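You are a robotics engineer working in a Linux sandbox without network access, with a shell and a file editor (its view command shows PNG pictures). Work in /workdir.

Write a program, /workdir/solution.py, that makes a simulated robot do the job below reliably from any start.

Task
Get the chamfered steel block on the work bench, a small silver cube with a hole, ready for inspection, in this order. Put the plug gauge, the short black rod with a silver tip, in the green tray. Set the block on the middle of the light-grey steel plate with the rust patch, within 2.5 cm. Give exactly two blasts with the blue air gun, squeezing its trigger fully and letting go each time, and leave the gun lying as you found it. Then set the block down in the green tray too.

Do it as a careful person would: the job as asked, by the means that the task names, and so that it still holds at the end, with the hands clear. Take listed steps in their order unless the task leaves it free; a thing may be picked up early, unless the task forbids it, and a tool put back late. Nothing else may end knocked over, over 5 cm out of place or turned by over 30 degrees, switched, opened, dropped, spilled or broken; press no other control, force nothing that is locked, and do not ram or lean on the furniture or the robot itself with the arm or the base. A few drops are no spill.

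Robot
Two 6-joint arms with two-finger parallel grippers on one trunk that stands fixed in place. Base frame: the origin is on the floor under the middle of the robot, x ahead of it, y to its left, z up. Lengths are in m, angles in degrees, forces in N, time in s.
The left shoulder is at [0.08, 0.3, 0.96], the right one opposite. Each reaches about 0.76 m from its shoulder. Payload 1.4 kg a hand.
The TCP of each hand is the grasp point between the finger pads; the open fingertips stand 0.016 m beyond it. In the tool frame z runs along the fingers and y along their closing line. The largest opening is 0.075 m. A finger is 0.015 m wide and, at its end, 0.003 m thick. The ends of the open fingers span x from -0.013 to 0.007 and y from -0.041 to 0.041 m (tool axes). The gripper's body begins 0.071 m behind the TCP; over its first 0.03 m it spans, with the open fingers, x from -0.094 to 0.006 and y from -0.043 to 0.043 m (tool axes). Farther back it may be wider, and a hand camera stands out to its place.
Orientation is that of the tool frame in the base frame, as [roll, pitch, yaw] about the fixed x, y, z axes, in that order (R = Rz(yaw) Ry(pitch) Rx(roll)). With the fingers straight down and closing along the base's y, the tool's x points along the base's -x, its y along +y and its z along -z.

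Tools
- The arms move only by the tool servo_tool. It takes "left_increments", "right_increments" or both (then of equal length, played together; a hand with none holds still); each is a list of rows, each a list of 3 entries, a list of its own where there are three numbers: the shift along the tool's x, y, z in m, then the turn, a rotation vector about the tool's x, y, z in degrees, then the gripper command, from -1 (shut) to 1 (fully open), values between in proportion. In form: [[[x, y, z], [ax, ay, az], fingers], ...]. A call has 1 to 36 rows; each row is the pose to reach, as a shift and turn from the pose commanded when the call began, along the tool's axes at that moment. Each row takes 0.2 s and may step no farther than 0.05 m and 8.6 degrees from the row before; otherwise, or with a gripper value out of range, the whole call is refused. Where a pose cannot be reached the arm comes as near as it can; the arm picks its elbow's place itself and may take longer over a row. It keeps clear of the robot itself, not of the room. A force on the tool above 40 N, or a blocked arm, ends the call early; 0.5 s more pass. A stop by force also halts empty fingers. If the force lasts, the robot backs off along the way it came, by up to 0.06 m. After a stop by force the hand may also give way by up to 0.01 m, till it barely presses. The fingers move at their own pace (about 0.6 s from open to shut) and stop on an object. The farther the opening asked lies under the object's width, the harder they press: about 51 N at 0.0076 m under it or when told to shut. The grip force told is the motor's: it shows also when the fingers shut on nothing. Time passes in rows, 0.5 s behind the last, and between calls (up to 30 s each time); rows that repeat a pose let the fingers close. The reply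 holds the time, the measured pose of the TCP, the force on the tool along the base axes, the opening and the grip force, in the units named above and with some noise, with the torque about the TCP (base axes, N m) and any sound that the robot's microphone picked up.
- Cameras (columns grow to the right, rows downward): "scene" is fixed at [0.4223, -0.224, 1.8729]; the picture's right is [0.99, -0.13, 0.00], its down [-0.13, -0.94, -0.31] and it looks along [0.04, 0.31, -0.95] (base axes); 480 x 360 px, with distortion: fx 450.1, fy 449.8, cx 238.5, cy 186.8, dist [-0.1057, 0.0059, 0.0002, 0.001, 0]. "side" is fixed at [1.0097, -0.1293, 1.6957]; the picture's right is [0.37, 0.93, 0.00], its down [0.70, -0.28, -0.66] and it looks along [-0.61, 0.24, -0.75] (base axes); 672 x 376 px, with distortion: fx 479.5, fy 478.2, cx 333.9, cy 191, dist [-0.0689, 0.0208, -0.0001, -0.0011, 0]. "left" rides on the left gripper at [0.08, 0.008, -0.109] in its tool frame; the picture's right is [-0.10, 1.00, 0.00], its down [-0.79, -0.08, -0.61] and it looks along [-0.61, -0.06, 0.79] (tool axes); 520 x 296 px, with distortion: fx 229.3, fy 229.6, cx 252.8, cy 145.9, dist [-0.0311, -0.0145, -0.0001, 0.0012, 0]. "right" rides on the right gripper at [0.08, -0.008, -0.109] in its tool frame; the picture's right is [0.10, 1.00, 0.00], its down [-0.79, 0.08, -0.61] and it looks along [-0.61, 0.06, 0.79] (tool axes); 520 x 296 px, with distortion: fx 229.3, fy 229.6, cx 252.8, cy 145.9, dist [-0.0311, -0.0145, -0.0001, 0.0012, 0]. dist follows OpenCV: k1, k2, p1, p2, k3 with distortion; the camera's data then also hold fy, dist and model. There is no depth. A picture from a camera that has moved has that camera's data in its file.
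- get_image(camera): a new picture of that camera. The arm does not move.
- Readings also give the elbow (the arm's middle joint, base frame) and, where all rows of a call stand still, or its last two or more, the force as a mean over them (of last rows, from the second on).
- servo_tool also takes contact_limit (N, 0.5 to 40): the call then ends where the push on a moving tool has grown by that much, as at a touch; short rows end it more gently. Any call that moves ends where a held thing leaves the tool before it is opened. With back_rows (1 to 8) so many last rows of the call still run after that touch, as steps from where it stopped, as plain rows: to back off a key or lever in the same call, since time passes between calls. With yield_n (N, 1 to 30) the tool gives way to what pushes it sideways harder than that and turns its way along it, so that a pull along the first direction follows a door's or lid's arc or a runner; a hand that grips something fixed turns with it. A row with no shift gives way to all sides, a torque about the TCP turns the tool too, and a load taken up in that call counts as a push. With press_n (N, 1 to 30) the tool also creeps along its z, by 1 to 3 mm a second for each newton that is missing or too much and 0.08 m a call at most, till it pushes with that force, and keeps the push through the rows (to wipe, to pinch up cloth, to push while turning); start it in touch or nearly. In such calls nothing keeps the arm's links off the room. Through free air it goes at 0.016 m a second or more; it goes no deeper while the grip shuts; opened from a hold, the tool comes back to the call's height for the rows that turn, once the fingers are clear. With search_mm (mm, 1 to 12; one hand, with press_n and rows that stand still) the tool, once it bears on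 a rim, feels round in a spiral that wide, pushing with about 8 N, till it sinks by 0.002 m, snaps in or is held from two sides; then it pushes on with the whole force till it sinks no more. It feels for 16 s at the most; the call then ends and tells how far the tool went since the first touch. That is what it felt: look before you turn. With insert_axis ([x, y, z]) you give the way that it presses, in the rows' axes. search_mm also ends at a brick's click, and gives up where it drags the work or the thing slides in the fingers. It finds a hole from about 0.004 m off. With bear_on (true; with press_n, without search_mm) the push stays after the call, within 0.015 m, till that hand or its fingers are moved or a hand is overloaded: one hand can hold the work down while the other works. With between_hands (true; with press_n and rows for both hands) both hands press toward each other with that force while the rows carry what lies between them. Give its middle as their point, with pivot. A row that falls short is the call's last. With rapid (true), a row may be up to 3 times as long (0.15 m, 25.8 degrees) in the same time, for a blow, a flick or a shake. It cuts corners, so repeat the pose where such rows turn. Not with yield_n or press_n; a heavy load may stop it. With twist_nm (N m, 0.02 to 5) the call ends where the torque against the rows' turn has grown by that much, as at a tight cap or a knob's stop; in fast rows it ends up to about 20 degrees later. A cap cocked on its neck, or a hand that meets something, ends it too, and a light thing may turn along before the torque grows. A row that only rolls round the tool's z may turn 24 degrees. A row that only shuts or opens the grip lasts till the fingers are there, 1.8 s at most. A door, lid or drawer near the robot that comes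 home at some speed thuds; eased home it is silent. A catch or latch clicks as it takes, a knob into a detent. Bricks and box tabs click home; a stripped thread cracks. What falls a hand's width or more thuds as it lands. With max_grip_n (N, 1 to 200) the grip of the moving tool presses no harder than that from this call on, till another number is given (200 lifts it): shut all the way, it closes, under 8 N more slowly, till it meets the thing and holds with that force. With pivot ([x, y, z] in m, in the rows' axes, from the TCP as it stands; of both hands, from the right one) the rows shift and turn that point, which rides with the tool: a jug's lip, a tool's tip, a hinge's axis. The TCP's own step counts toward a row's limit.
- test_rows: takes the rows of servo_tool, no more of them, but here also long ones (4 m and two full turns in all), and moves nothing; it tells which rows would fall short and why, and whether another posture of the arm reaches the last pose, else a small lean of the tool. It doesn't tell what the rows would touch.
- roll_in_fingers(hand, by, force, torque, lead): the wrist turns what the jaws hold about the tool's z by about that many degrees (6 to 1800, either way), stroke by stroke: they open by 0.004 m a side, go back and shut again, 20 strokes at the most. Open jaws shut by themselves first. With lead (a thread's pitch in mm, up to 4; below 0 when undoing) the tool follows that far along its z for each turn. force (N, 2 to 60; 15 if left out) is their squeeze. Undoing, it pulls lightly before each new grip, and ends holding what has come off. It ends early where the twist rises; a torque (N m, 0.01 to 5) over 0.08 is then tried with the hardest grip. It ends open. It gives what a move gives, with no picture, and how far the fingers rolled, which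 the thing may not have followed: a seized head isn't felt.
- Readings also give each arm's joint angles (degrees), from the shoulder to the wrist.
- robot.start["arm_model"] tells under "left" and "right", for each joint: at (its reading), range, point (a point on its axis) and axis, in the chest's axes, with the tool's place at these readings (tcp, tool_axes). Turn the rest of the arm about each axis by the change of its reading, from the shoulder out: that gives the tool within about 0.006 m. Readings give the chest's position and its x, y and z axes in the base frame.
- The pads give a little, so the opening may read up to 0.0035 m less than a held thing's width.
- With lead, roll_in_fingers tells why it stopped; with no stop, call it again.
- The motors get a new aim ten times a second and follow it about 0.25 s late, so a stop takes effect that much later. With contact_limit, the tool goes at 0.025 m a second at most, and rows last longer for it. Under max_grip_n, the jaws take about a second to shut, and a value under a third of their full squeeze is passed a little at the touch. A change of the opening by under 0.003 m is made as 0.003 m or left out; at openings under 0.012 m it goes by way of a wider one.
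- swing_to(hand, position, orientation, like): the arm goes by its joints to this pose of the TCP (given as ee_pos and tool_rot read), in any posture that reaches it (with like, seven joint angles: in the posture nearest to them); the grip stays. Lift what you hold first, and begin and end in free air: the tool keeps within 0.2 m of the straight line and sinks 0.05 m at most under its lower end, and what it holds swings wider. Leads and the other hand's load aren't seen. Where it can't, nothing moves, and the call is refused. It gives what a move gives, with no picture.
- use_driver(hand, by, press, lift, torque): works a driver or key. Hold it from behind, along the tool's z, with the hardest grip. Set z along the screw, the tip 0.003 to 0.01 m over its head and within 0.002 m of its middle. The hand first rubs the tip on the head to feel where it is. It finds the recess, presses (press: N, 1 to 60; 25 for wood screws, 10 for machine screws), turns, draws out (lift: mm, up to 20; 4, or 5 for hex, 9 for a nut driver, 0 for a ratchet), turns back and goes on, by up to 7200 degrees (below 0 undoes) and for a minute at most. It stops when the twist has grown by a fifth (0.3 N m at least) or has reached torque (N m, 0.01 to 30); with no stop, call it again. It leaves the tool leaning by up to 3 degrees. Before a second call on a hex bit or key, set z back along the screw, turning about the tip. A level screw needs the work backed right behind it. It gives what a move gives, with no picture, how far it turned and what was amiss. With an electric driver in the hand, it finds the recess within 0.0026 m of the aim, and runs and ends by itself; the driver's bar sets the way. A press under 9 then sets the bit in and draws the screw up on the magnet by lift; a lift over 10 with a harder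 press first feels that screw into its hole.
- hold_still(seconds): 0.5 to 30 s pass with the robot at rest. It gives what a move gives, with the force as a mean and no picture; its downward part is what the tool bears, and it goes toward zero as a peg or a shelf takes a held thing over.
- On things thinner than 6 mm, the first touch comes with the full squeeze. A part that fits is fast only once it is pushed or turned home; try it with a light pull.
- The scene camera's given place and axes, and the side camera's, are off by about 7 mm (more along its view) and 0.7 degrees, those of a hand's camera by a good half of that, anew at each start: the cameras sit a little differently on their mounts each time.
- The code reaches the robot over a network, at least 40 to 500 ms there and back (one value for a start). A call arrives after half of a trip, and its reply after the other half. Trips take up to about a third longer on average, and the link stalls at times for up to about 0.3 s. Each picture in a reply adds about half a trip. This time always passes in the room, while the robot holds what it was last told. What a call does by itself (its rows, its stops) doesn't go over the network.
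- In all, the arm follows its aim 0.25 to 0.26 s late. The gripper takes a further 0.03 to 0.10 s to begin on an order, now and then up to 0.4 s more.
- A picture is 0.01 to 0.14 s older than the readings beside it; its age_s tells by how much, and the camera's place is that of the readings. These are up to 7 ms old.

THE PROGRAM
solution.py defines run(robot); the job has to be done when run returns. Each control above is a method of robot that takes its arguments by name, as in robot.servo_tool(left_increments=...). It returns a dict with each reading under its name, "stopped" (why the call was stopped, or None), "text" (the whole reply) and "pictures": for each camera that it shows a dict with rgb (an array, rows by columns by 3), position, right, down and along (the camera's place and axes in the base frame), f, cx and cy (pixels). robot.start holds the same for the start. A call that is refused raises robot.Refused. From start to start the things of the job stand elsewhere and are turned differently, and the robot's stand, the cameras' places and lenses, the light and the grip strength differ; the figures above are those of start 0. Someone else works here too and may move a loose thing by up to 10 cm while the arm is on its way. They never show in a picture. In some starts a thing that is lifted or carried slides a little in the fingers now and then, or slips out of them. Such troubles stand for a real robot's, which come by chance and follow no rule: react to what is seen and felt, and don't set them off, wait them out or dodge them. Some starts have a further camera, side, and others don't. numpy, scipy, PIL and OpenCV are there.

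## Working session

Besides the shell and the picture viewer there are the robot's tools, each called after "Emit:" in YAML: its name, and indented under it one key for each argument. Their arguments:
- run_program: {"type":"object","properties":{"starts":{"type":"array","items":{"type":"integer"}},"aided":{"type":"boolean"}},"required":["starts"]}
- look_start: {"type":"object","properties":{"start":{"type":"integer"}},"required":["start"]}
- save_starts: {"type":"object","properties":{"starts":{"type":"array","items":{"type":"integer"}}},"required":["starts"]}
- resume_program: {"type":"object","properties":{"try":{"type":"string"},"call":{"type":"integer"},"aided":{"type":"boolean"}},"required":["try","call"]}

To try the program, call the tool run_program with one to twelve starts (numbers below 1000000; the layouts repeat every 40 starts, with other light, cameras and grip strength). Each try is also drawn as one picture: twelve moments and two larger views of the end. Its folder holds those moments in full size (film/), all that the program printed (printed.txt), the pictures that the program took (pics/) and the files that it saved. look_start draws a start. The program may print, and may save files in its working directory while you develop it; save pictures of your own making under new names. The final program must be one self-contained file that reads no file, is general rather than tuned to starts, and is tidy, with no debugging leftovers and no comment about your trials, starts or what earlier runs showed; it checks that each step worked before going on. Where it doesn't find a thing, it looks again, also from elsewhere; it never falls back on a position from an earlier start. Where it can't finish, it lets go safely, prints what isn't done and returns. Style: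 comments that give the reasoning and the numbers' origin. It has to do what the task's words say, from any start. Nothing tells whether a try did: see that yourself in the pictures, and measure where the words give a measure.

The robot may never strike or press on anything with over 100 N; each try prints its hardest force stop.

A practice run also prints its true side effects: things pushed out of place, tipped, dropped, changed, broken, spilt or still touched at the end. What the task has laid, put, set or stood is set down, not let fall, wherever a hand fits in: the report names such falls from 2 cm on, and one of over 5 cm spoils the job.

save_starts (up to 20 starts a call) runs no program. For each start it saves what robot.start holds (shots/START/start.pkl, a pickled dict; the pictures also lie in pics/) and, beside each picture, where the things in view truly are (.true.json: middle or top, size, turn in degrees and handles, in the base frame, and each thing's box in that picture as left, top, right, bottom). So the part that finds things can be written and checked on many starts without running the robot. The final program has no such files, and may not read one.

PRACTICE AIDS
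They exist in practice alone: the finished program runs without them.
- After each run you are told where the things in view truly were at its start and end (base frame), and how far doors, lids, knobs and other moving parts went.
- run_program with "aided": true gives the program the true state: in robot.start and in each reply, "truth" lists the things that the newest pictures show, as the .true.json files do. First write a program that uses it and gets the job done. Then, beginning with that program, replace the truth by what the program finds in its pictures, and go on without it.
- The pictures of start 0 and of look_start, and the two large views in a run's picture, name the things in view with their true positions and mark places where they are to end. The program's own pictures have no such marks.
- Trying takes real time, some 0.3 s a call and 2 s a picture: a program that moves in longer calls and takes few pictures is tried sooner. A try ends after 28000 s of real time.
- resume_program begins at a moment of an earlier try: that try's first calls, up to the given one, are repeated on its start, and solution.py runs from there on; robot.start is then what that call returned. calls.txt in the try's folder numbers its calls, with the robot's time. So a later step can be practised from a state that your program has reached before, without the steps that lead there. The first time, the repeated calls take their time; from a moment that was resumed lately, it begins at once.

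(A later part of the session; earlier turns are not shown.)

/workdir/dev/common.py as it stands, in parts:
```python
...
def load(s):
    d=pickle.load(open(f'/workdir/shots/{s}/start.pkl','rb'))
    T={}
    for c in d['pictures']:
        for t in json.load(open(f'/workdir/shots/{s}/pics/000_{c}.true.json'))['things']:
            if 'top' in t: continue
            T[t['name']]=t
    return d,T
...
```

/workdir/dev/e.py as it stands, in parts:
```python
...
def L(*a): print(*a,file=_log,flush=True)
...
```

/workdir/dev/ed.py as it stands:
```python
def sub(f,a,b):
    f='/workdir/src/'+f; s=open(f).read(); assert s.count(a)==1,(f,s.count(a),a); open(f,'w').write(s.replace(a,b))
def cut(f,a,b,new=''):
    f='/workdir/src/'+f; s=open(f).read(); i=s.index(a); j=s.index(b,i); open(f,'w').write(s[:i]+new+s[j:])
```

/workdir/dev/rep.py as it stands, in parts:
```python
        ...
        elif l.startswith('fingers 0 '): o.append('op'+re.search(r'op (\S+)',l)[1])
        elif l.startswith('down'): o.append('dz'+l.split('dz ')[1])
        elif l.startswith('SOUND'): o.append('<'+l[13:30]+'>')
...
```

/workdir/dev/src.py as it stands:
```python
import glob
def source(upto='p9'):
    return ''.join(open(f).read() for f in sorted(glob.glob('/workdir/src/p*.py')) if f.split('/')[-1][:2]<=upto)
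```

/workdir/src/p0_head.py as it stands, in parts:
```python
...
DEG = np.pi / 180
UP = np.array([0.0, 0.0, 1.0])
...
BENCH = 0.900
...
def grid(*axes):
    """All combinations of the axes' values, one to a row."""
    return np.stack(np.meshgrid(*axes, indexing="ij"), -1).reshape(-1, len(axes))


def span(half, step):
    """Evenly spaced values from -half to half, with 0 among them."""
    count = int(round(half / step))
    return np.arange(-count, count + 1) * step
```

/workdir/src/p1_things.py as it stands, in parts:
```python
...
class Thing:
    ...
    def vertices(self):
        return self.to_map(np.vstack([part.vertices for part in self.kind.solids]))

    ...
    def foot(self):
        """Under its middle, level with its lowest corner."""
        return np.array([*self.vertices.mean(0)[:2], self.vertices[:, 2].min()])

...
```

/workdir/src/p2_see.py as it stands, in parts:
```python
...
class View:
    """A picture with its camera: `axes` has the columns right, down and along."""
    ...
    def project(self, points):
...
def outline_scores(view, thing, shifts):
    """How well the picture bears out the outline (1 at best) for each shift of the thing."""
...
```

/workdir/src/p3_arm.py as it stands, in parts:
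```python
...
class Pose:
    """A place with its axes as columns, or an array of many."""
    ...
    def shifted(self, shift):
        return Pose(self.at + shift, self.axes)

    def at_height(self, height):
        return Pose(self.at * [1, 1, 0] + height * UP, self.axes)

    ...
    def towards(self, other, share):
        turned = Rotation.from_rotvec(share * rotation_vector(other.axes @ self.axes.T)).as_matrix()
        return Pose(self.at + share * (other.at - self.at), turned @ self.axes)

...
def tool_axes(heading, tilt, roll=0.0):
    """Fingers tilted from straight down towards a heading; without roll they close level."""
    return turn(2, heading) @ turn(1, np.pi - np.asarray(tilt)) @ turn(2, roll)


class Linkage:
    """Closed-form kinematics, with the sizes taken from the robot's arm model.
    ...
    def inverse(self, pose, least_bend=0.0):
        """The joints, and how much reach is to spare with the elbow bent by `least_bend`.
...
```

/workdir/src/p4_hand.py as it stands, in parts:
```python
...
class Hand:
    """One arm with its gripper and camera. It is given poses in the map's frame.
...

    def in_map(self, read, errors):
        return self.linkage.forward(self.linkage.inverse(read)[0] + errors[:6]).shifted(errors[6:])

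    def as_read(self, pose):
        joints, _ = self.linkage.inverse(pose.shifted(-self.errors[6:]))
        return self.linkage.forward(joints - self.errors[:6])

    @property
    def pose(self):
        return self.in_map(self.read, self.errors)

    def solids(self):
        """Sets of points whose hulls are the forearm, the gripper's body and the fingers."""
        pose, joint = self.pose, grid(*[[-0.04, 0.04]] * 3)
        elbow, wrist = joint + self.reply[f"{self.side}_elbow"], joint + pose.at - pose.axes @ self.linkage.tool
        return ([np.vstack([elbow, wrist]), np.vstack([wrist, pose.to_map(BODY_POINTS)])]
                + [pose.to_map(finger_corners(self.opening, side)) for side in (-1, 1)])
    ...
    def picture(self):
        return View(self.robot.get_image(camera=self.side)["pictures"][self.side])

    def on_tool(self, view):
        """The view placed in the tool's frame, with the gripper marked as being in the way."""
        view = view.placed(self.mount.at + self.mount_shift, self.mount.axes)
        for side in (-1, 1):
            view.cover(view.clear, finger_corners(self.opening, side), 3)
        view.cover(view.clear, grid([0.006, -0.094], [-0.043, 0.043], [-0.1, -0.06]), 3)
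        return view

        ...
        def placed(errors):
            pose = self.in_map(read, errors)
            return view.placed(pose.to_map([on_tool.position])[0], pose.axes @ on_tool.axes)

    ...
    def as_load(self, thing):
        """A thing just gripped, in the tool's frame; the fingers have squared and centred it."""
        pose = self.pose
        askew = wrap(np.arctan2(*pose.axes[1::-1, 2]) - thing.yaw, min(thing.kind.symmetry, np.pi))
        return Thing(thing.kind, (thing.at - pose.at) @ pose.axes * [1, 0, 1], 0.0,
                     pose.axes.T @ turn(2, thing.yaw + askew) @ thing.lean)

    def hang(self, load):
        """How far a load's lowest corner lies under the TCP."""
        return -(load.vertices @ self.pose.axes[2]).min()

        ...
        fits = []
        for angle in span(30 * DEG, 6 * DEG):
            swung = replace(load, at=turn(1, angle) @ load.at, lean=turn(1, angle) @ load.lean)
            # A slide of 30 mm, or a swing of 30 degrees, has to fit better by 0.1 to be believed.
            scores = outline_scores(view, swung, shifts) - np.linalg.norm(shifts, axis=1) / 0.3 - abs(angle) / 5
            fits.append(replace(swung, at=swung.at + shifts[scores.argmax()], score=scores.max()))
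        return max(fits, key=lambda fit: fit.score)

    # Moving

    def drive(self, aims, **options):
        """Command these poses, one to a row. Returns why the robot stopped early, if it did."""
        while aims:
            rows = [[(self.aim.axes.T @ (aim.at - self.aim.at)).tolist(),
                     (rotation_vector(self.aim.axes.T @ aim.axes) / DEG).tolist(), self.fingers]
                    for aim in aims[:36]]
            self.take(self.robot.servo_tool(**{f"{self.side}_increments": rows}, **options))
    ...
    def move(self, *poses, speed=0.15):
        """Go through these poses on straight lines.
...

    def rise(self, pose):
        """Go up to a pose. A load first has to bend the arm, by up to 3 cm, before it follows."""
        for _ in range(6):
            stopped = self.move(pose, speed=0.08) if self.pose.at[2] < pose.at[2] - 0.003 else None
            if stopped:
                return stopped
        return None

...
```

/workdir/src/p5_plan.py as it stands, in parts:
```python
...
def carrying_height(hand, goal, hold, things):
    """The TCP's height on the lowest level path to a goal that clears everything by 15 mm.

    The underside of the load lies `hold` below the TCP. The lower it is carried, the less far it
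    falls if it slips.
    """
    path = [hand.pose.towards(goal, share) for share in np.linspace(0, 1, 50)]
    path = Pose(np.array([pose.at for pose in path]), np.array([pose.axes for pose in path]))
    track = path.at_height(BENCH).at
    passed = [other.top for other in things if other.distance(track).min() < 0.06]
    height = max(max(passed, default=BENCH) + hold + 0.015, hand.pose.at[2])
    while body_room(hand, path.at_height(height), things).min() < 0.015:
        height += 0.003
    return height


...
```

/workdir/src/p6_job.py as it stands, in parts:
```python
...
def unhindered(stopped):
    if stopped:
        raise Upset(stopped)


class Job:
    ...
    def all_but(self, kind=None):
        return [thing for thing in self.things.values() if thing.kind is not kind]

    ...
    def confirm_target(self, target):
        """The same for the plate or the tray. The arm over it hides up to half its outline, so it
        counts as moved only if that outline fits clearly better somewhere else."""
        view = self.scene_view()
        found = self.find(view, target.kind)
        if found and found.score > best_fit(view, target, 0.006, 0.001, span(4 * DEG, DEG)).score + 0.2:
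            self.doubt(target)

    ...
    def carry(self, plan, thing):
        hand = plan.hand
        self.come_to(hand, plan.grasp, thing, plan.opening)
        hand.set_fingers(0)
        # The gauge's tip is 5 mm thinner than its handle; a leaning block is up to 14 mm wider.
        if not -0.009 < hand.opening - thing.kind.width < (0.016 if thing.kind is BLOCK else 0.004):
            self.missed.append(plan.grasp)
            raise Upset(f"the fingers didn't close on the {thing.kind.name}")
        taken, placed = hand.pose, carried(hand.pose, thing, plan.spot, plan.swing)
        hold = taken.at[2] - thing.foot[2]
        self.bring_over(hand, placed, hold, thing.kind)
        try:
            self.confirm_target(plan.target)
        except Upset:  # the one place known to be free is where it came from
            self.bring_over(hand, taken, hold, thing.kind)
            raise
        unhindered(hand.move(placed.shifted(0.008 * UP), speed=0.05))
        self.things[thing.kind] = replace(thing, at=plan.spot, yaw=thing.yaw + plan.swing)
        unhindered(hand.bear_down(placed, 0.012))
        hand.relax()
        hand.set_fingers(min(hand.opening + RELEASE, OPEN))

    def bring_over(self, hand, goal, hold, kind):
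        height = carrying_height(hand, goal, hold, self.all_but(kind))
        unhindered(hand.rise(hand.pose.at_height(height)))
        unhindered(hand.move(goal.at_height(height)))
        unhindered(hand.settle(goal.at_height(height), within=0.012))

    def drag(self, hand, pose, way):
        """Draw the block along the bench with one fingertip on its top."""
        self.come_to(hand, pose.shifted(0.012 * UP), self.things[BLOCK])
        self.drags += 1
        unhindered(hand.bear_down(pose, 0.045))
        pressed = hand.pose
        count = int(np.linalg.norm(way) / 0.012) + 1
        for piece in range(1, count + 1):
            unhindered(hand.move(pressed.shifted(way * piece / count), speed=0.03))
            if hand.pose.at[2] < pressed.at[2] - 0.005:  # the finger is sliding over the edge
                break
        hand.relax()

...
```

```bash
cd /workdir/dev; awk '/PLAN block plate/{f=1} f{print} /^SURVEY/&&f{exit}' ../runs/029_start38/log.txt | cut -c1-130; ls ../runs/029_start38/film ../runs/029_start38/pics | grep -v json | tr '\n' ' '
```

```text
PLAN block plate right cost 5.2 tilt 55 grasp [-9. -2. 30.] spot [ 0.  0. 16.] swing 55 open 75
  move r t89.2 at [ 640.4 -150.8 1031.5] tilt 54.3 lead [ 4.  2. -2.] op 75.0  err [-1.1 -4.1  1.5] 0.8
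  move r t90.4 at [ 646.  -145.6  981. ] tilt 55.4 lead [-1.  1. -4.] op 75.0  err [4.6 1.1 2.2] 0.5
 look True [-1.6 -1.7 -0.4] [-1.  0.  2.]
 fit block [-3.  0.  0.] 6 s0.42
 above block 1.01 gap 0
  move r t93.7 at [ 675.8 -139.3  954.4] tilt 55.3 lead [ 1.  1. -6.] op 75.0  err [-1.8 -0.   1.4] 0.4
 look True [-0.4  0.1 -0.7] [-1.  0.  2.]
 fit block [2. 2. 0.] 4 s0.34
 above block 1.01 gap 1
  move r t97.1 at [ 691.4 -135.8  942.3] tilt 55.5 lead [ 2.  0. -5.] op 75.0  err [-0.7  0.6 -0.3] 0.5
  move r t98.1 at [ 703.6 -133.7  940.3] tilt 55.3 lead [ -0.  -0. -10.] op 75.0  err [1.9 0.7 4.6] 0.3
  move r t99.1 at [ 708.9 -132.8  928. ] tilt 54.4 lead [ 1. -0. -8.] op 75.0  err [-0.8 -0.  -2. ] 0.6
 fingers 0 r t101.7 at [ 709.5 -132.3  926. ] tilt 54.5 lead [-0. -1. -6.] op 42.0  51.6 
  move r t102.9 at [ 696.6 -135.1  925.2] tilt 50.6 lead [ 3. -0. 32.] op 42.0  err [-12.8  -2.8 -37.8] 3.9
  move r t104.3 at [ 687.5 -137.1  946.3] tilt 50.4 lead [14.  2. 48.] op 42.0  err [-21.9  -4.8 -16.7] 4.1
  move r t105.3 at [ 693.5 -136.1  956.8] tilt 52.9 lead [18.  3. 54.] op 42.0  err [-15.9  -3.8  -6.2] 1.6
  move r t106.3 at [ 700.6 -135.4  964.9] tilt 55.2 lead [15.  3. 53.] op 42.0  err [-8.8 -3.1  1.9] 0.8
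  move r t108.2 at [611.5 -23.8 952.4] tilt 54.2 lead [14.  8. 63.] op 42.0  err [  0.7  -5.1 -10.7] 3.8
  move r t109.8 at [556.7  58.8 989.7] tilt 58.0 lead [ 8.  8. 37.] op 42.0  err [ 5.8 -0.3 26.7] 3.5
  move r t111.0 at [549.5  57.6 969.2] tilt 55.2 lead [ 9. 10. 31.] op 42.0  err [-1.4 -1.5  6.2] 0.9
 FIND plate plate [554.  68. 900.] -0 s0.88 gap 1
  move r t112.2 at [548.5  57.9 950.6] tilt 54.0 lead [12. 11. 30.] op 42.0  err [-2.4 -1.2  0.6] 0.5
  move r t113.2 at [553.1  58.8 943.6] tilt 54.7 lead [10. 11. 25.] op 42.0  err [ 2.1 -0.3  5. ] 0.5
  move r t114.3 at [557.5  64.1 943.5] tilt 56.7 lead [ 3.  6. 13.] op 42.0  err [ 6.6  4.9 11.9] 2.6
  move r t115.3 at [557.   63.8 943.6] tilt 57.2 lead [-4.  1.  2.] op 42.0  err [ 6.1  4.7 12. ] 3.2
  move r t116.3 at [556.1  62.9 942.8] tilt 56.7 lead [-9. -3. -9.] op 42.0  err [ 5.2  3.7 11.3] 2.7
  move r t117.3 at [549.5  59.3 941.6] tilt 54.6 lead [ -8.  -3. -13.] op 42.0  err [-1.4  0.2  3.7] 0.3
 down r t117.3 at [549.5  59.3 941.6] tilt 54.6 lead [ -8.  -3. -13.] op 42.0  dz -0.4
 fingers 0.064 r t120.5 at [548.6  58.6 941.4] tilt 54.3 lead [ 0.  0. -1.] op 63.8  0.0 
  move r t121.7 at [548.6  58.9 984.7] tilt 54.3 lead [0. 0. 0.] op 63.8  err [-0.   0.2 -1.6] 0.1
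 fingers 0.075 r t123.8 at [548.5  59.2 985.1] tilt 54.3 lead [ 0. -0.  0.] op 75.0  0.1 
  move r t127.9 at [ 343.1 -400.8 1049.4] tilt 15.2 lead [-1. -2.  1.] op 75.0  err [ 1.2  1.7 -0.6] 0.4
SURVEY plate [555.  67. 900.] 0 s0.90 | tray [547. 348. 900.] 96 s0.76 | air gun [ 526. -131.  900.] 346 s0.76 | plug gauge [563. 
../runs/029_start38/film: 00_0s.png 01_27s.png 02_42s.png 03_60s.png 04_75s.png 05_90s.png 06_96s.png 07_111s.png 08_128s.png 09_143s.png 10_154s.png 11_171s.png  ../runs/029_start38/pics: 000_left.png 000_right.png 000_scene.png 000_side.png 004_scene.png 008_left.png 013_right.png 020_left.png 024_left.png 038_left.png 040_left.png 042_left.png 043_scene.png 059_scene.png 064_right.png 065_scene.png 068_right.png 069_scene.png 080_right.png 083_right.png 086_right.png 087_scene.png 103_scene.png 104_scene.png 109_left.png 112_left.png 124_left.png 127_left.png 129_left.png 130_scene.png 146_scene.png 
```

```bash
cd /workdir/dev; python3 - <<'E'
import sys,json,glob
from src import source
exec(source('p9'))
from PIL import Image
def pic(f):
    p=json.load(open(f[:-4]+'.json')); p['rgb']=np.array(Image.open(f).convert('RGB')); return p
ims=[]
for f in ('059_scene','069_scene','087_scene','103_scene'):
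    v=View(pic(f'../runs/029_start38/pics/{f}.png'))
    K=2.2; cc=v.project(np.array([.62,-.14,.9])); M=np.array([[K,0,170-K*cc[0]],[0,K,170-K*cc[1]]])
    ims.append(cv2.warpAffine(v.rgb,M,(340,340),flags=cv2.INTER_CUBIC)[...,::-1].copy())
h=[cv2.resize(cv2.imread(f'../runs/029_start38/pics/{f}.png'),(453,258)) for f in ('068_right','080_right','083_right')]
h=np.hstack(h); cv2.imwrite('o.png',np.vstack([np.hstack(ims)[:,:h.shape[1]],h]))
E
```

```text
(no output)
```

View /workdir/dev/o.png

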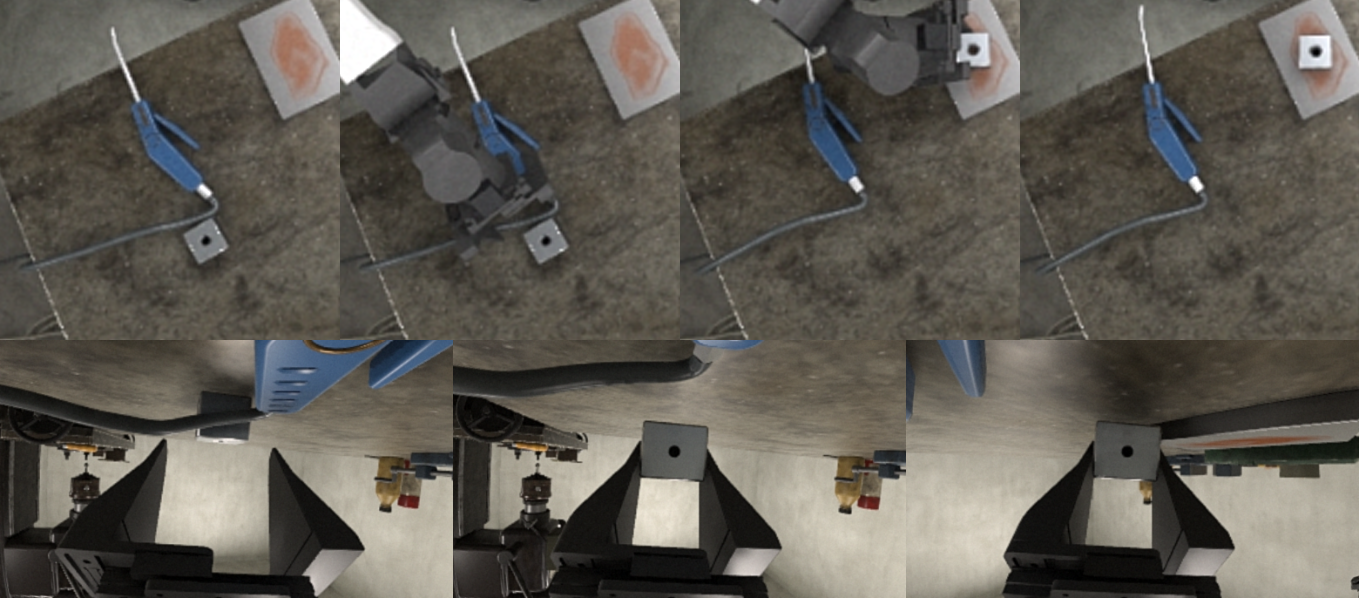

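```bash
cd /workdir/dev; python3 - <<'E'
from ed import *
cut('p4_hand.py','    def hang(self, load):','    # Moving','''    def slide(self, load):
        """How far up or down a load has gone between the pads since it was gripped."""
        view = self.on_tool(self.picture())
        shifts = grid(span(0.003, 0.001), span(0.032, 0.001), span(0.012, 0.006)) @ view.axes.T
        # The full 30 mm or so that the pads allow have to fit better by 0.1 to be believed.
        scores = outline_scores(view, load, shifts) - np.linalg.norm(shifts, axis=1) / 0.3
        return abs(shifts[scores.argmax()] @ self.pose.axes[2])

''')
cut('p4_hand.py','    def rise(self, pose):','    @property\n    def sag','''    def rise(self, pose, step=1.0):
        """Go up to a pose. A load first has to bend the arm, by up to 5 cm, before it follows."""
        for _ in range(14):
            height = self.pose.at[2]
            if height > pose.at[2] - 0.003:
                break
            stopped = self.move(pose.at_height(min(pose.at[2], height + step)), speed=0.08)
            if stopped:
                return stopped
        return None

''')
sub('p5_plan.py','height = max(max(passed, default=BENCH) + hold + 0.015, hand.pose.at[2])','height = max(passed, default=BENCH) + hold + 0.015')
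cut('p6_job.py','        hold = taken.at[2] - thing.foot[2]','        self.things[thing.kind] = replace(thing, at=plan.spot','''        load = hand.as_load(thing)
        slid = self.bring_over(hand, placed, load)
        try:
            self.confirm_target(plan.target)
        except Upset:  # the one place known to be free is where it came from
            self.bring_over(hand, taken, load)
            raise
        unhindered(hand.move(placed.shifted((slid + 0.008) * UP), speed=0.05))
''')
cut('p6_job.py','    def bring_over(self, hand, goal, hold, kind):','    def drag(self','''    def bring_over(self, hand, goal, load):
        """Carry a load until it is over a goal. Returns how far it has slid in the fingers.

        That, and the arm's sag, which changes with its reach, are made up for every 7 cm.
        """
        hold, slid = -(load.vertices @ goal.axes[2]).min(), 0.0
        for _ in range(12):
            height = carrying_height(hand, goal, hold + slid, self.all_but(load.kind))
            # As the arm bends, it also draws the load back. Short steps keep that to a few mm.
            unhindered(hand.rise(hand.pose.at_height(height), step=0.014))
            seen, left = hand.slide(load), np.linalg.norm((goal.at - hand.pose.at)[:2])
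            if seen > slid + 0.007:  # less than that is within the error of the grasp
                slid = seen
            elif left > 0.012:
                unhindered(hand.move(hand.pose.towards(goal, 1 / np.ceil(left / 0.07)).at_height(height)))
            else:
                break
        return slid

''')
E
cat >> log.py <<'E'
_sl_=Hand.slide
def _slide(h,load):
    r=_sl_(h,load); L(f' slide {r*1000:.0f} under {(h.pose.at[2]+(load.vertices@h.pose.axes[2]).min())*1000:.0f}'); return r
Hand.slide=_slide
E
python3 - <<'E'
s=open('/workdir/dev/rep.py').read()
s=s.replace("        elif l.startswith('down')","        elif l.startswith('slide'): o.append(l.split()[1]+'^'+l.split()[3][1:])\n        elif l.startswith('down')")
open('/workdir/dev/rep.py','w').write(s)
E
cat > noblow.py <<'E'
def _blow(j): j.blasts=2
Job.blow=_blow
E
cat log.py noblow.py > e.py; python3 build.py e.py p9
```

```text
(no output)
```

Emit:
run_program:
  starts: [38,22,15]
  aided: true

```text
start 38: the program ran to its end; ended at 235 s after 195 calls; force stops 0; side effects: none; picture: runs/030_start38/film.png
truly, at the start (base frame, m): plug gauge middle [0.56, 0.05, 0.925], turned 180.0 degrees; green tray middle [0.552, 0.332, 0.914], turned 96.0 degrees; chamfered steel block middle [0.724, -0.149, 0.918], turned -85.0 degrees; steel plate middle [0.56, 0.05, 0.908], turned -90.0 degrees; blue air gun trigger middle [0.584, -0.129, 0.91], turned to -0.0 degrees (shut 0.0, open 14.0); green tray top [0.552, 0.332, 0.902], turned 95.0 degrees; air blow gun middle [0.552, -0.145, 0.911], turned -1.0 degrees; steel slug middle [0.521, 0.53, 0.908], turned 180.0 degrees; scrap tin middle [0.54, 0.53, 0.93], turned -180.0 degrees; steel slug middle [0.54, 0.549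, 0.908], turned -180.0 degrees; steel slug middle [0.559, 0.53, 0.908], turned 180.0 degrees
truly, at the end (base frame, m): plug gauge middle [0.572, 0.364, 0.912], turned -171.0 degrees; green tray middle [0.552, 0.332, 0.914], turned 96.0 degrees; chamfered steel block middle [0.537, 0.27, 0.922], turned -2.0 degrees; steel plate middle [0.56, 0.05, 0.908], turned -90.0 degrees; blue air gun trigger middle [0.587, -0.136, 0.91], turned to -0.0 degrees (shut 0.0, open 14.0); green tray top [0.552, 0.332, 0.902], turned 95.0 degrees; steel slug middle [0.521, 0.53, 0.908], turned 180.0 degrees; scrap tin middle [0.54, 0.53, 0.93], turned -180.0 degrees; steel slug middle [0.54, 0.549, 0.908], turned -180.0 degrees; steel slug middle [0.559, 0.53, 0.908], turned 180.0 degrees; air blow gun middle [0.551, -0.142, 0.911], turned -18.0 degrees; wire brush middle [0.63, 0.71, 0.92], turned -100.0 degrees; vice jaw middle [0.788, 0.41, 0.943], slid to 0.0 (shut -0.03, open 0.052)
truly, parts that move: blue air gun trigger turns from 0 (shut) to 14 (open) degrees: -0 at the start, -0 to -0 on the way, -0 at the end; vice jaw slides from -30 (shut) to 52 (open) mm: 0 at the start, 0 to 0 on the way, 0 at the end; vice crank turns from 0 (shut) to 360 (open) degrees: 0 at the start, 0 to 0 on the way, 0 at the end
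Looking again: stopped in row 1 (left hand): the held thing left the tool; the commanded pose is now the measured one
Looking again: stopped in row 1 (left hand): the held thing left the tool; the commanded pose is now the measured one
Done: the plug gauge and the block are in the tray, and two blasts were given.

start 22: the program ran to its end; ended at 204 s after 161 calls; force stops 0; side effects: none; picture: runs/030_start22/film.png
truly, at the start (base frame, m): plug gauge middle [0.51, 0.0, 0.925], turned 180.0 degrees; green tray middle [0.56, 0.175, 0.914], turned -180.0 degrees; chamfered steel block middle [0.62, -0.126, 0.918], turned -153.0 degrees; steel plate middle [0.51, 0.0, 0.908], turned -90.0 degrees; blue air gun trigger middle [0.536, -0.18, 0.91], turned to -0.0 degrees (shut 0.0, open 14.0); green tray top [0.56, 0.175, 0.902], turned 179.0 degrees; air blow gun middle [0.503, -0.195, 0.911], turned -4.0 degrees; scrap tin middle [0.49, 0.48, 0.93], turned -180.0 degrees; steel slug middle [0.49, 0.499, 0.908], turned -180.0 degrees; wire brush middle [0.58, 0.66, 0.92], turned -100.0 degrees; vice jaw middle [0.738, 0.36, 0.943], slid to 0.0 (shut -0.03, open 0.052)
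truly, at the end (base frame, m): plug gauge middle [0.605, 0.136, 0.912], turned 174.0 degrees; green tray middle [0.56, 0.175, 0.914], turned -180.0 degrees; chamfered steel block middle [0.499, 0.145, 0.922], turned -108.0 degrees; steel plate middle [0.51, 0.0, 0.908], turned -90.0 degrees; blue air gun trigger middle [0.536, -0.18, 0.91], turned to -0.0 degrees (shut 0.0, open 14.0); green tray top [0.56, 0.175, 0.902], turned 179.0 degrees; scrap tin middle [0.49, 0.48, 0.93], turned -180.0 degrees; steel slug middle [0.49, 0.499, 0.908], turned -180.0 degrees; air blow gun middle [0.503, -0.195, 0.911], turned -4.0 degrees; wire brush middle [0.58, 0.66, 0.92], turned -100.0 degrees; vice jaw middle [0.738, 0.36, 0.943], slid to 0.0 (shut -0.03, open 0.052)
truly, parts that move: blue air gun trigger turns from 0 (shut) to 14 (open) degrees: -0 at the start, -0 to -0 on the way, -0 at the end; vice jaw slides from -30 (shut) to 52 (open) mm: 0 at the start, 0 to 0 on the way, 0 at the end; vice crank turns from 0 (shut) to 360 (open) degrees: 0 at the start, 0 to 0 on the way, 0 at the end
Looking again: stopped in row 1 (left hand): the held thing left the tool; the commanded pose is now the measured one
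Done: the plug gauge and the block are in the tray, and two blasts were given.

start 15: the program ran to its end; ended at 338 s after 249 calls; force stops 1, the hardest at 40 N; side effects: none; picture: runs/030_start15/film.png
truly, at the start (base frame, m): plug gauge middle [0.56, 0.1, 0.925], turned 180.0 degrees; green tray middle [0.641, 0.3, 0.914], turned 167.0 degrees; chamfered steel block middle [0.733, 0.08, 0.918], turned 147.0 degrees; steel plate middle [0.56, 0.1, 0.908], turned -90.0 degrees; blue air gun trigger middle [0.586, -0.08, 0.91], turned to -0.0 degrees (shut 0.0, open 14.0); green tray top [0.641, 0.3, 0.902], turned 166.0 degrees; air blow gun middle [0.553, -0.095, 0.911], turned -4.0 degrees; scrap tin middle [0.54, 0.58, 0.93], turned -180.0 degrees; vice jaw middle [0.788, 0.46, 0.943], slid to 0.0 (shut -0.03, open 0.052)
truly, at the end (base frame, m): plug gauge middle [0.688, 0.327, 0.912], turned -177.0 degrees; green tray middle [0.641, 0.3, 0.914], turned 167.0 degrees; chamfered steel block middle [0.591, 0.28, 0.922], turned 179.0 degrees; steel plate middle [0.56, 0.1, 0.908], turned -90.0 degrees; blue air gun trigger middle [0.586, -0.08, 0.91], turned to -0.0 degrees (shut 0.0, open 14.0); green tray top [0.641, 0.3, 0.902], turned 166.0 degrees; scrap tin middle [0.54, 0.58, 0.93], turned -180.0 degrees; air blow gun middle [0.553, -0.095, 0.911], turned -4.0 degrees
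truly, parts that move: blue air gun trigger turns from 0 (shut) to 14 (open) degrees: -0 at the start, -0 to -0 on the way, -0 at the end; vice jaw slides from -30 (shut) to 52 (open) mm: 0 at the start, 0 to 0 on the way, 0 at the end; vice crank turns from 0 (shut) to 360 (open) degrees: 0 at the start, 0 to 0 on the way, 0 at the end
Looking again: stopped in row 2 (left hand): the force on the tool passed its limit at 40 N (the readings are from after the stop); the commanded pose is now the measured one
Looking again: stopped in row 2 (left hand): the arm was blocked; the commanded pose is now the measured one
Looking again: stopped in row 1 (left hand): the arm was blocked; the commanded pose is now the measured one
Looking again: the block isn't where it was
Done: the plug gauge and the block are in the tray, and two blasts were given.
```

```bash
cd /workdir/dev; python3 rep.py 30 | cut -c1-900;  awk '/PLAN block plate/{f=1} f&&/fingers 0 /{g=1} g{print} /^ down/&&g{exit}' ../runs/030_start38/log.txt | cut -c1-130; echo; awk '/PLAN block plate/{f=1} f{print} /isn.t where/&&f{exit}' ../runs/030_start15/log.txt | grep -v -E 'look|fit|above' | sed 's/plate \[[^|]*| tray[^|]*|[^|]*|//' | cut -c1-150
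```

```text
030_start15 [p>t l c1.6 t40] 0.71 0.65 op14.7 0^43 1^56 0^40 1^44 0^44 F0.80/1 dz-2.2 [b>p l c4.8 t58] 0.41 ab0.99/0 LOOKFAIL 0.48 ab0.93/1 op41.9 !! put stopped in row 2 (left hand): the force on the tool passed its limit at 40 N (the r dz2.5 [b>p l c5.1 t58] 0.41 ab1.00/1 LOOKFAIL 0.50 ab0.93/0 op41.9 !! put stopped in row 2 (left hand): the arm was blocked; the commanded pose is now the me dz-1.8 [b>p l c3.2 t55] 0.52 ab0.98/0 0.49 ab0.85/1 op41.9 !! put stopped in row 1 (left hand): the arm was blocked; the commanded pose is now the me dz-2.7 [b>p l c2.2 t52] 0.52 ab0.98/0 0.38 ab0.63/1 !! put the block isn't where it was [b>p l c2.2 t52] 0.46 ab0.97/0 0.35 ab0.68/3 op41.9 3^29 3^42 3^36 3^35 F0.80/1 dz-2.2 [b>t l c0.9 t30] 0.79 0.77 op41.9 3^41 2^47 2^46 2^39 F0.79/1 dz-3.0 gunyaw ['354'] ['353']
030_start38 [p>t l c1.6 t35] 0.81 0.80 op14.6 27^45 !! put stopped in row 1 (left hand): the held thing left the tool; the commanded pose is n [p>t l c1.6 t35] 0.75 0.74 op16.8 !! put stopped in row 1 (left hand): the held thing left the tool; the commanded pose is n [p>t l c1.6 t35] 0.77 0.67 op16.8 3^51 3^41 3^43 3^42 3^43 3^22 F0.76/1 dz-1.3 [b>p r c4.8 t58] 0.33 ab1.01/0 0.39 ab1.00/0 op42.0 2^34 2^35 2^46 2^42 2^41 F0.89/1 dz0.8 [b>t l c1.2 t35] 0.72 0.59 op42.0 4^52 5^41 3^44 2^44 2^42 F0.75/2 dz-1.7 gunyaw ['-2'] ['-20']
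030_start22 [p>t l c1.1 t30] 0.85 0.83 op14.9 14^40 !! put stopped in row 1 (left hand): the held thing left the tool; the commanded pose is n [p>t l c1.1 t35] 0.79 0.79 op17.0 0^41 0^40 1^44 2^53 F0.86/0 dz-0.6 [b>p r c1.0 t35] 0.78 0.74 op41.8 2^35 2^29 0^29 2^34 F0.70/1 dz2.2 [b>t l c0.7 t30] 0.87 0.81 op41.8 2^40 2^49 2^41 2^44 F0.87/1 dz-1.5 gunyaw ['356'] ['356']
 fingers 0 r t160.5 at [ 710.  -132.3  929.6] tilt 58.3 lead [ 1.  0. -5.] op 42.0  51.0 
  move r t161.4 at [ 708.2 -131.9  930.5] tilt 56.9 lead [3. 0. 8.] op 42.0  err [ -1.7   0.4 -13.1] 1.4
  move r t162.2 at [ 705.7 -133.8  932.1] tilt 55.9 lead [ 7.  2. 20.] op 42.0  err [ -4.3  -1.5 -12.4] 2.4
  move r t163.2 at [ 706.4 -133.5  932.7] tilt 56.4 lead [11.  3. 33.] op 42.0  err [ -3.6  -1.2 -13.3] 1.9
  move r t164.0 at [ 705.4 -133.7  933.2] tilt 55.9 lead [16.  4. 47.] op 42.0  err [ -4.6  -1.4 -13.6] 2.4
  move r t164.8 at [ 706.6 -132.3  934.2] tilt 56.3 lead [20.  4. 59.] op 42.0  err [ -3.3  -0.  -13. ] 2.0
  move r t165.5 at [ 710.9 -131.8  942.9] tilt 57.7 lead [19.  4. 65.] op 42.0  err [ 0.9  0.5 -5.4] 0.6
  move r t166.6 at [ 711.  -131.5  956.9] tilt 58.7 lead [18.  3. 65.] op 42.0  err [ 1.1  0.8 -0. ] 0.4
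  move r t167.4 at [ 709.7 -132.4  963.8] tilt 58.6 lead [16.  3. 67.] op 42.0  err [-0.2 -0.1 -2.7] 0.3
 slide 2 under 934
  move r t168.8 at [669.3 -88.2 965.2] tilt 58.0 lead [16.  6. 69.] op 42.0  err [-0.8 -3.7 -1.3] 2.1
 slide 2 under 935
  move r t170.1 at [633.6 -41.9 976.2] tilt 59.4 lead [13.  9. 59.] op 42.0  err [ 3.7 -2.9  9.6] 1.7
 slide 2 under 946
  move r t171.7 at [593.8   9.8 972.5] tilt 60.0 lead [11.  8. 53.] op 42.0  err [1.5 1.  5.9] 1.5
 slide 2 under 942
  move r t173.2 at [550.2  58.  971.4] tilt 59.6 lead [12.  9. 43.] op 42.0  err [-1.  -1.4 10.8] 1.4
 slide 2 under 941
 FIND plate plate [554.  68. 900.] -0 s0.89 gap 1
  move r t174.6 at [551.9  58.5 966.4] tilt 59.6 lead [11. 10. 30.] op 42.0  err [ 0.8 -0.9 12.9] 1.4
  move r t175.6 at [550.7  59.8 953.2] tilt 58.2 lead [11. 10. 31.] op 42.0  err [-0.4  0.3 -1.3] 0.6
  move r t176.5 at [553.5  60.3 946.9] tilt 58.9 lead [ 9.  9. 25.] op 42.0  err [2.3 0.9 5.8] 1.1
  move r t177.5 at [555.2  63.7 947.3] tilt 60.3 lead [ 5.  5. 13.] op 42.0  err [ 4.   4.3 12.4] 2.3
  move r t178.5 at [555.2  63.2 947.1] tilt 60.6 lead [0. 1. 2.] op 42.0  err [ 4.   3.7 11.8] 2.5
  move r t179.5 at [554.6  61.9 946.6] tilt 60.1 lead [ -3.  -2. -10.] op 42.0  err [ 3.5  2.4 11.5] 2.1
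  move r t180.4 at [553.8  62.8 946.4] tilt 59.9 lead [ -6.  -5. -14.] op 42.0  err [2.7 3.3 4.8] 1.9
 down r t180.4 at [553.8  62.8 946.4] tilt 59.9 lead [ -6.  -5. -14.] op 42.0  dz 0.8

PLAN block plate left cost 4.8 tilt 58 grasp [-8.  5. 30.] spot [ 0.  0. 16.] swing 11 open 75
  move l t93.8 at [ 651.6  131.9 1032.3] tilt 57.7 lead [ 2. -3. -4.] op 74.9  err [-5.7  1.   2.3] 0.6
  move l t95.2 at [660.4 128.9 982.4] tilt 58.4 lead [ -1.  -1. -11.] op 74.9  err [ 3.1 -1.9  7.3] 0.7
  move l t99.3 at [689.4 110.2 948.7] tilt 58.2 lead [-1. -2. -8.] op 74.9  err [ 0.   0.  -2.5] 0.8
  move l t102.8 at [702.1 103.2 939.5] tilt 58.4 lead [-0. -3. -6.] op 74.9  err [-0.1  1.3 -2.1] 0.5
  move l t104.2 at [708.1  96.7 924.5] tilt 56.5 lead [ 2. -3.  5.] op 74.9  err [ -2.7   0.2 -10.8] 1.5
  move l t105.3 at [723.6  89.5 950.5] tilt 60.4 lead [ -3.  -1. -16.] op 74.9  err [ 5.6 -2.3 20.5] 2.6
  move l t106.7 at [714.9  92.1 921.1] tilt 56.6 lead [-0. -1. -7.] op 74.9  err [-3.   0.3 -8.9] 1.6
  move l t107.8 at [714.1  91.3 921.1] tilt 56.7 lead [ 3. -0.  2.] op 74.9  err [-3.8 -0.6 -8.9] 1.4
 fingers 0 l t110.7 at [716.6  91.9 924. ] tilt 57.4 lead [ 1. -1. -1.] op 41.9  59.5 
  move l t111.6 at [712.5  93.4 929.4] tilt 56.3 lead [ 3. -2.  8.] op 41.9  err [-4.1  1.6 -8.6] 1.1
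  move l t112.6 at [710.   94.8 930.5] tilt 55.8 lead [ 5. -4. 22.] op 41.9  err [ -6.7   2.9 -12.9] 1.8
  move l t113.6 at [707.8  94.7 929.3] tilt 55.2 lead [ 8. -5. 37.] op 41.9  err [ -8.8   2.9 -15.2] 2.4
  move l t114.6 at [706.3  96.8 916.1] tilt 53.6 lead [0. 0. 0.] op 41.9 stopped in row 2 (left hand): the force on the tool passed its limit at 40 N 
!! put stopped in row 2 (left hand): the force on the tool passed its limit at 40 N (the readings are from after the stop); the commanded pose is now 
  move l t115.8 at [710.   94.6 918.6] tilt 55.5 lead [ -3.   2. -15.] op 41.9  err [ 3.7 -2.2 14.5] 2.1
 down l t115.8 at [710.   94.6 918.6] tilt 55.5 lead [ -3.   2. -15.] op 41.9  dz 2.5
 fingers 0.0639 l t119.6 at [711.6  93.2 930.6] tilt 56.9 lead [ -1.   1. -14.] op 64.0  0.1 
  move l t121.0 at [700.7  96.4 968.5] tilt 56.3 lead [ 1.  1. -7.] op 64.0  err [-10.9   3.2  -7.1] 0.6
  move l t122.0 at [701.5  96.4 979.1] tilt 57.3 lead [  0.   0. -10.] op 64.0  err [-10.1   3.2   3.5] 0.4
 fingers 0.075 l t124.4 at [701.9  96.3 975.2] tilt 57.0 lead [-0.  1. -6.] op 74.9  0.1 
  move l t128.8 at [ 344.9  404.8 1047.4] tilt 16.7 lead [-3. -2. -4.] op 74.9  err [ 3.1  1.9 -2.6] 2.7
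SURVEY  plug gauge [683. 336. 904.] 3 s0.93 | block [723.  85. 900.] 57 s0.85
PLAN block plate left cost 5.1 tilt 58 grasp [-8.  5. 30.] spot [ 0.  0. 16.] swing 11 open 75
  move l t133.2 at [ 647.7  131.6 1026.9] tilt 57.3 lead [ 7. -2.  3.] op 74.9  err [-7.1  2.3 -3.1] 1.0
  move l t134.6 at [655.2 127.2 977.7] tilt 58.3 lead [7. 0. 1.] op 74.9  err [ 0.4 -2.2  2.6] 0.5
  move l t138.5 at [687.8 108.9 949.6] tilt 58.9 lead [ 6. -0.  2.] op 74.9  err [ 0.9  0.2 -1.6] 1.1
  move l t141.9 at [699.2 100.3 937.5] tilt 57.8 lead [ 6. -0.  6.] op 74.9  err [-0.5 -0.2 -4.2] 0.3
  move l t143.1 at [706.3  94.7 931.9] tilt 57.2 lead [ 8.  0. 10.] op 74.9  err [-2.  -0.3 -3.4] 0.9
  move l t144.5 at [713.9  91.4 924.3] tilt 57.6 lead [ 6.  0. 16.] op 74.9  err [-1.5  1.1 -5.7] 0.6
  move l t145.4 at [713.5  91.5 934.7] tilt 58.1 lead [ 6. -0. 11.] op 74.9  err [-1.9  1.2  4.7] 0.1
  move l t146.4 at [713.3  90.6 934.6] tilt 58.1 lead [ 8. -0.  6.] op 74.9  err [-2.1  0.2  4.6] 0.1
 fingers 0 l t149.5 at [713.8  90.9 934.6] tilt 58.1 lead [ 7. -1.  6.] op 41.9  60.1 
  move l t150.5 at [713.9  91.2 936. ] tilt 58.2 lead [ 3.  0. 19.] op 41.9  err [  0.1   0.3 -12.6] 0.1
  move l t151.5 at [707.1  92.7 937.7] tilt 56.5 lead [ 4. -0. 32.] op 41.9  err [ -6.7   1.7 -12.3] 1.7
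  move l t152.4 at [701.   95.1 939. ] tilt 55.2 lead [11. -2. 45.] op 41.9  err [-12.8   4.1 -12.6] 3.0
  move l t153.6 at [700.   95.1 941.8] tilt 55.2 lead [17. -4. 57.] op 41.9  err [-13.8   4.1 -11.3] 3.0
  move l t154.9 at [704.9  93.3 948. ] tilt 57.0 lead [17. -4. 65.] op 41.9  err [-8.9  2.4 -7.7] 1.1
  move l t156.1 at [705.3  94.3 949.4] tilt 57.2 lead [15. -5. 78.] op 41.9  err [ -8.5   3.3 -12.6] 1.0
  move l t157.8 at [693.9  97.5 938.3] tilt 53.4 lead [0. 0. 0.] op 41.9 stopped in row 2 (left hand): the arm was blocked; the commanded pose is now 
!! put stopped in row 2 (left hand): the arm was blocked; the commanded pose is now the measured one
  move l t158.9 at [704.4  94.5 935.7] tilt 56.3 lead [-10.   3. -10.] op 41.9  err [10.5 -3.   9.4] 3.0
  move l t160.1 at [700.2  96.1 936.5] tilt 55.5 lead [-15.   4. -16.] op 41.9  err [ 6.3 -1.4  5.8] 2.3
 down l t160.1 at [700.2  96.1 936.5] tilt 55.5 lead [-15.   4. -16.] op 41.9  dz -1.8
 fingers 0.0639 l t163.9 at [704.6  95.  942.6] tilt 57.0 lead [-6.  1. -8.] op 64.0  0.1 
  move l t165.2 at [ 700.7   95.3 1013.2] tilt 60.5 lead [ -6.   2. -34.] op 64.0  err [-3.9  0.3 25.6] 3.6
 fingers 0.075 l t167.7 at [698.7  95.8 998.8] tilt 58.7 lead [ -5.   2. -20.] op 74.9  0.1 
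  move l t171.8 at [ 347.4  404.1 1018.7] tilt 15.8 lead [-10.  -0.  11.] op 74.9  err [  5.6   1.2 -31.3] 3.9
SURVEY  plug gauge [683. 336. 904.] 3 s0.93 | block [710.  88. 900.] 57 s0.86
PLAN block plate left cost 3.2 tilt 55 grasp [-8.  5. 26.] spot [ 0.  0. 16.] swing 12 open 75
  move l t176.3 at [ 639.9  133.6 1033.9] tilt 55.2 lead [ 4. -2. -4.] op 74.9  err [-4.3  2.   3.9] 0.8
  move l t177.8 at [644.1 129.7 978.5] tilt 54.8 lead [ 5. -0. -8.] op 74.9  err [-0.2 -1.9  3.8] 0.4
  move l t181.7 at [675.1 112.8 947.6] tilt 55.5 lead [ 5. -2. -6.] op 74.9  err [ 0.1  1.4 -1.3] 0.8
  move l t185.4 at [688.1 103.8 936.6] tilt 55.1 lead [ 4. -3. -4.] op 74.9  err [ 0.7  0.5 -2. ] 0.2
  move l t186.6 at [695.3  97.1 930.9] tilt 55.1 lead [ 4. -2. -3.] op 74.9  err [-0.3 -0.8 -0.9] 0.1
  move l t187.6 at [706.6  91.9 935.4] tilt 56.3 lead [  1.  -0. -13.] op 74.9  err [ 4.2 -1.6  9.4] 1.4
  move l t188.7 at [701.7  92.5 917.9] tilt 54.0 lead [ 1.  1. -4.] op 74.9  err [-0.8 -0.9 -8.1] 1.1
  move l t189.7 at [701.2  93.5 919. ] tilt 54.1 lead [2. 1. 3.] op 74.9  err [-1.3  0.1 -7. ] 1.0
 fingers 0 l t192.8 at [699.7  96.4 918.2] tilt 53.6 lead [ 3. -2.  4.] op 41.9  59.7 
  move l t193.8 at [699.2  96.4 935.4] tilt 53.8 lead [ 4. -2.  0.] op 41.9  err [-0.5 -0.   3.2] 0.2
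  move l t194.8 at [693.   97.4 923. ] tilt 51.3 lead [ 5. -1. 27.] op 41.9  err [ -6.7   0.9 -26.2] 2.4
  move l t195.7 at [690.9 100.2 924.5] tilt 50.6 lead [11. -4. 40.] op 41.9  err [ -8.8   3.8 -12.5] 3.1
  move l t196.9 at [691.8  99.3 923.9] tilt 51.2 lead [16. -6. 56.] op 41.9  err [ -7.9   2.8 -14.7] 2.5
  move l t198.1 at [697.8  96.2 939.4] tilt 53.6 lead [14. -5. 54.] op 41.9  err [-1.9 -0.2  1.5] 0.1
  move l t199.5 at [687.2 100.4 921.8] tilt 49.6 lead [0. 0. 0.] op 41.6 stopped in row 1 (left hand): the arm was blocked; the commanded pose is now 
!! put stopped in row 1 (left hand): the arm was blocked; the commanded pose is now the measured one
  move l t200.8 at [694.   98.4 919.1] tilt 51.8 lead [ -6.   2. -10.] op 41.9  err [ 6.8 -2.   9.3] 2.3
  move l t201.9 at [691.9  99.1 919.1] tilt 51.4 lead [-10.   3. -15.] op 41.9  err [ 4.7 -1.3  5. ] 1.9
 down l t201.9 at [691.9  99.1 919.1] tilt 51.4 lead [-10.   3. -15.] op 41.9  dz -2.7
 fingers 0.0639 l t205.7 at [697.4  97.2 924.5] tilt 53.0 lead [-6.  2. -7.] op 63.7  0.0 
  move l t207.4 at [689.1 100.5 975.5] tilt 53.9 lead [ -4.   1. -14.] op 63.7  err [-8.3  3.3  6. ] 0.9
 fingers 0.075 l t209.8 at [688.6  99.6 979.6] tilt 54.2 lead [ -4.   2. -18.] op 74.9  0.0 
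  move l t214.2 at [ 345.3  404.9 1027.3] tilt 14.9 lead [-8. -1.  5.] op 74.9  err [  3.5   2.  -22.7] 3.4
SURVEY  plug gauge [683. 336. 904.] 2 s0.93 | block [699.  92. 900.] 56 s0.87
PLAN block plate left cost 2.2 tilt 52 grasp [-7.  5. 26.] spot [ 0.  0. 16.] swing 13 open 75
  move l t218.7 at [ 631.9  137.4 1027.9] tilt 52.2 lead [ 4. -3.  2.] op 74.9  err [-3.8  2.6 -2.1] 0.8
  move l t220.0 at [633.7 134.5 976. ] tilt 51.0 lead [ 6. -2.  5.] op 74.9  err [-2.  -0.2 -2.3] 1.0
  move l t223.9 at [667.3 114.  955.8] tilt 52.9 lead [ 4. -2. -0.] op 74.9  err [ 2.3 -0.7  5.2] 1.3
!! put the block isn't where it was
```

```bash
cd /workdir/dev; python3 - <<'E'
import pickle
from src import source
exec(source('p9'))
np.set_printoptions(suppress=True,linewidth=200,precision=1)
st=pickle.load(open('../shots/15/start.pkl','rb'))
for side,at,tilt,head in [('left',[714,92,924],57,-33),('left',[707,95,929],55,-33),('left',[705,94,949],57,-33),('left',[720,89,1027],61,-33),('left',[698,96,939],53.6,-33),('left',[712,91,993],57,-33),('right',[710,-132,930],58,10),('right',[726,-129,1030],63,10),('left',[505,0,935],35,-30)]:
    L=Linkage(st,side); j,sp=L.inverse(Pose(np.array(at)/1000,tool_axes(head*DEG,tilt*DEG)),10*DEG); print(side,at,j/DEG,round(sp*1000))
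print(L.lengths,L.ranges/DEG)
E
grep -h -B1 -A1 "force on the tool" ../runs/0*/log.txt | grep move | cut -c1-120; grep -c "" ../runs/030_start15/calls.txt; grep -l -E "blocked|passed its limit" ../runs/*/printed.txt
```

```text
left [714, 92, 924] [-14.6  68.1  13.9  42.4  15.3  10.3] 2
left [707, 95, 929] [-14.7  68.2  11.1  47.1  14.9  10.8] 0
left [705, 94, 949] [-14.7  63.8  16.7  43.9  15.3  10.2] 4
left [720, 89, 1027] [-14.5  59.4  10.   51.   16.1   9.2] -27
left [698, 96, 939] [-14.9  66.1  12.   49.6  14.5  11. ] 1
left [712, 91, 993] [-14.8  61.9  10.   52.4  15.2  10.2] -20
right [710, -132, 930] [15.4 56.2 36.5 29.4  4.6  2.9] 25
right [726, -129, 1030] [15.4 60.  10.  47.1  4.8  2.4] -8
left [505, 0, 935] [-34.5  38.2  54.1  52.8  -2.6  -3.7] 60
[0.3 0.3 0.1] [[-148.   173. ]
 [ -88.   118. ]
 [ -11.8  161.2]
 [ -74.2  101.8]
 [ -88.    88. ]
 [-118.   118. ]]
  move r t419.8 at [554.9  66.7 956.5] tilt 52.9 lead [ 6. -6. 27.] op 41.8  err [-18.4  -4.  -17.1] 3.6
  move r t420.9 at [551.2  62.5 942.4] tilt 51.8 lead [0. 0. 0.] op 41.8 stopped in row 2 (right hand): the force on the
  move r t422.0 at [549.8  62.1 930.8] tilt 51.5 lead [ 1.  0. -0.] op 41.8  err [-1.4 -0.5  0.3] 0.5
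  move l t109.3 at [713.9  95.2 946.2] tilt 57.4 lead [0. 0. 0.] op 41.9 stopped in row 2 (left hand): the force on the 
  move l t110.5 at [710.1  96.  915.1] tilt 55.0 lead [ 3. -1. 20.] op 41.9  err [ -3.7   0.8 -19.1] 2.5
  move l t113.6 at [707.8  94.7 929.3] tilt 55.2 lead [ 8. -5. 37.] op 41.9  err [ -8.8   2.9 -15.2] 2.4
  move l t114.6 at [706.3  96.8 916.1] tilt 53.6 lead [0. 0. 0.] op 41.9 stopped in row 2 (left hand): the force on the 
  move l t115.8 at [710.   94.6 918.6] tilt 55.5 lead [ -3.   2. -15.] op 41.9  err [ 3.7 -2.2 14.5] 2.1
249
../runs/013_start11/printed.txt
../runs/018_start15/printed.txt
../runs/030_start15/printed.txt
```

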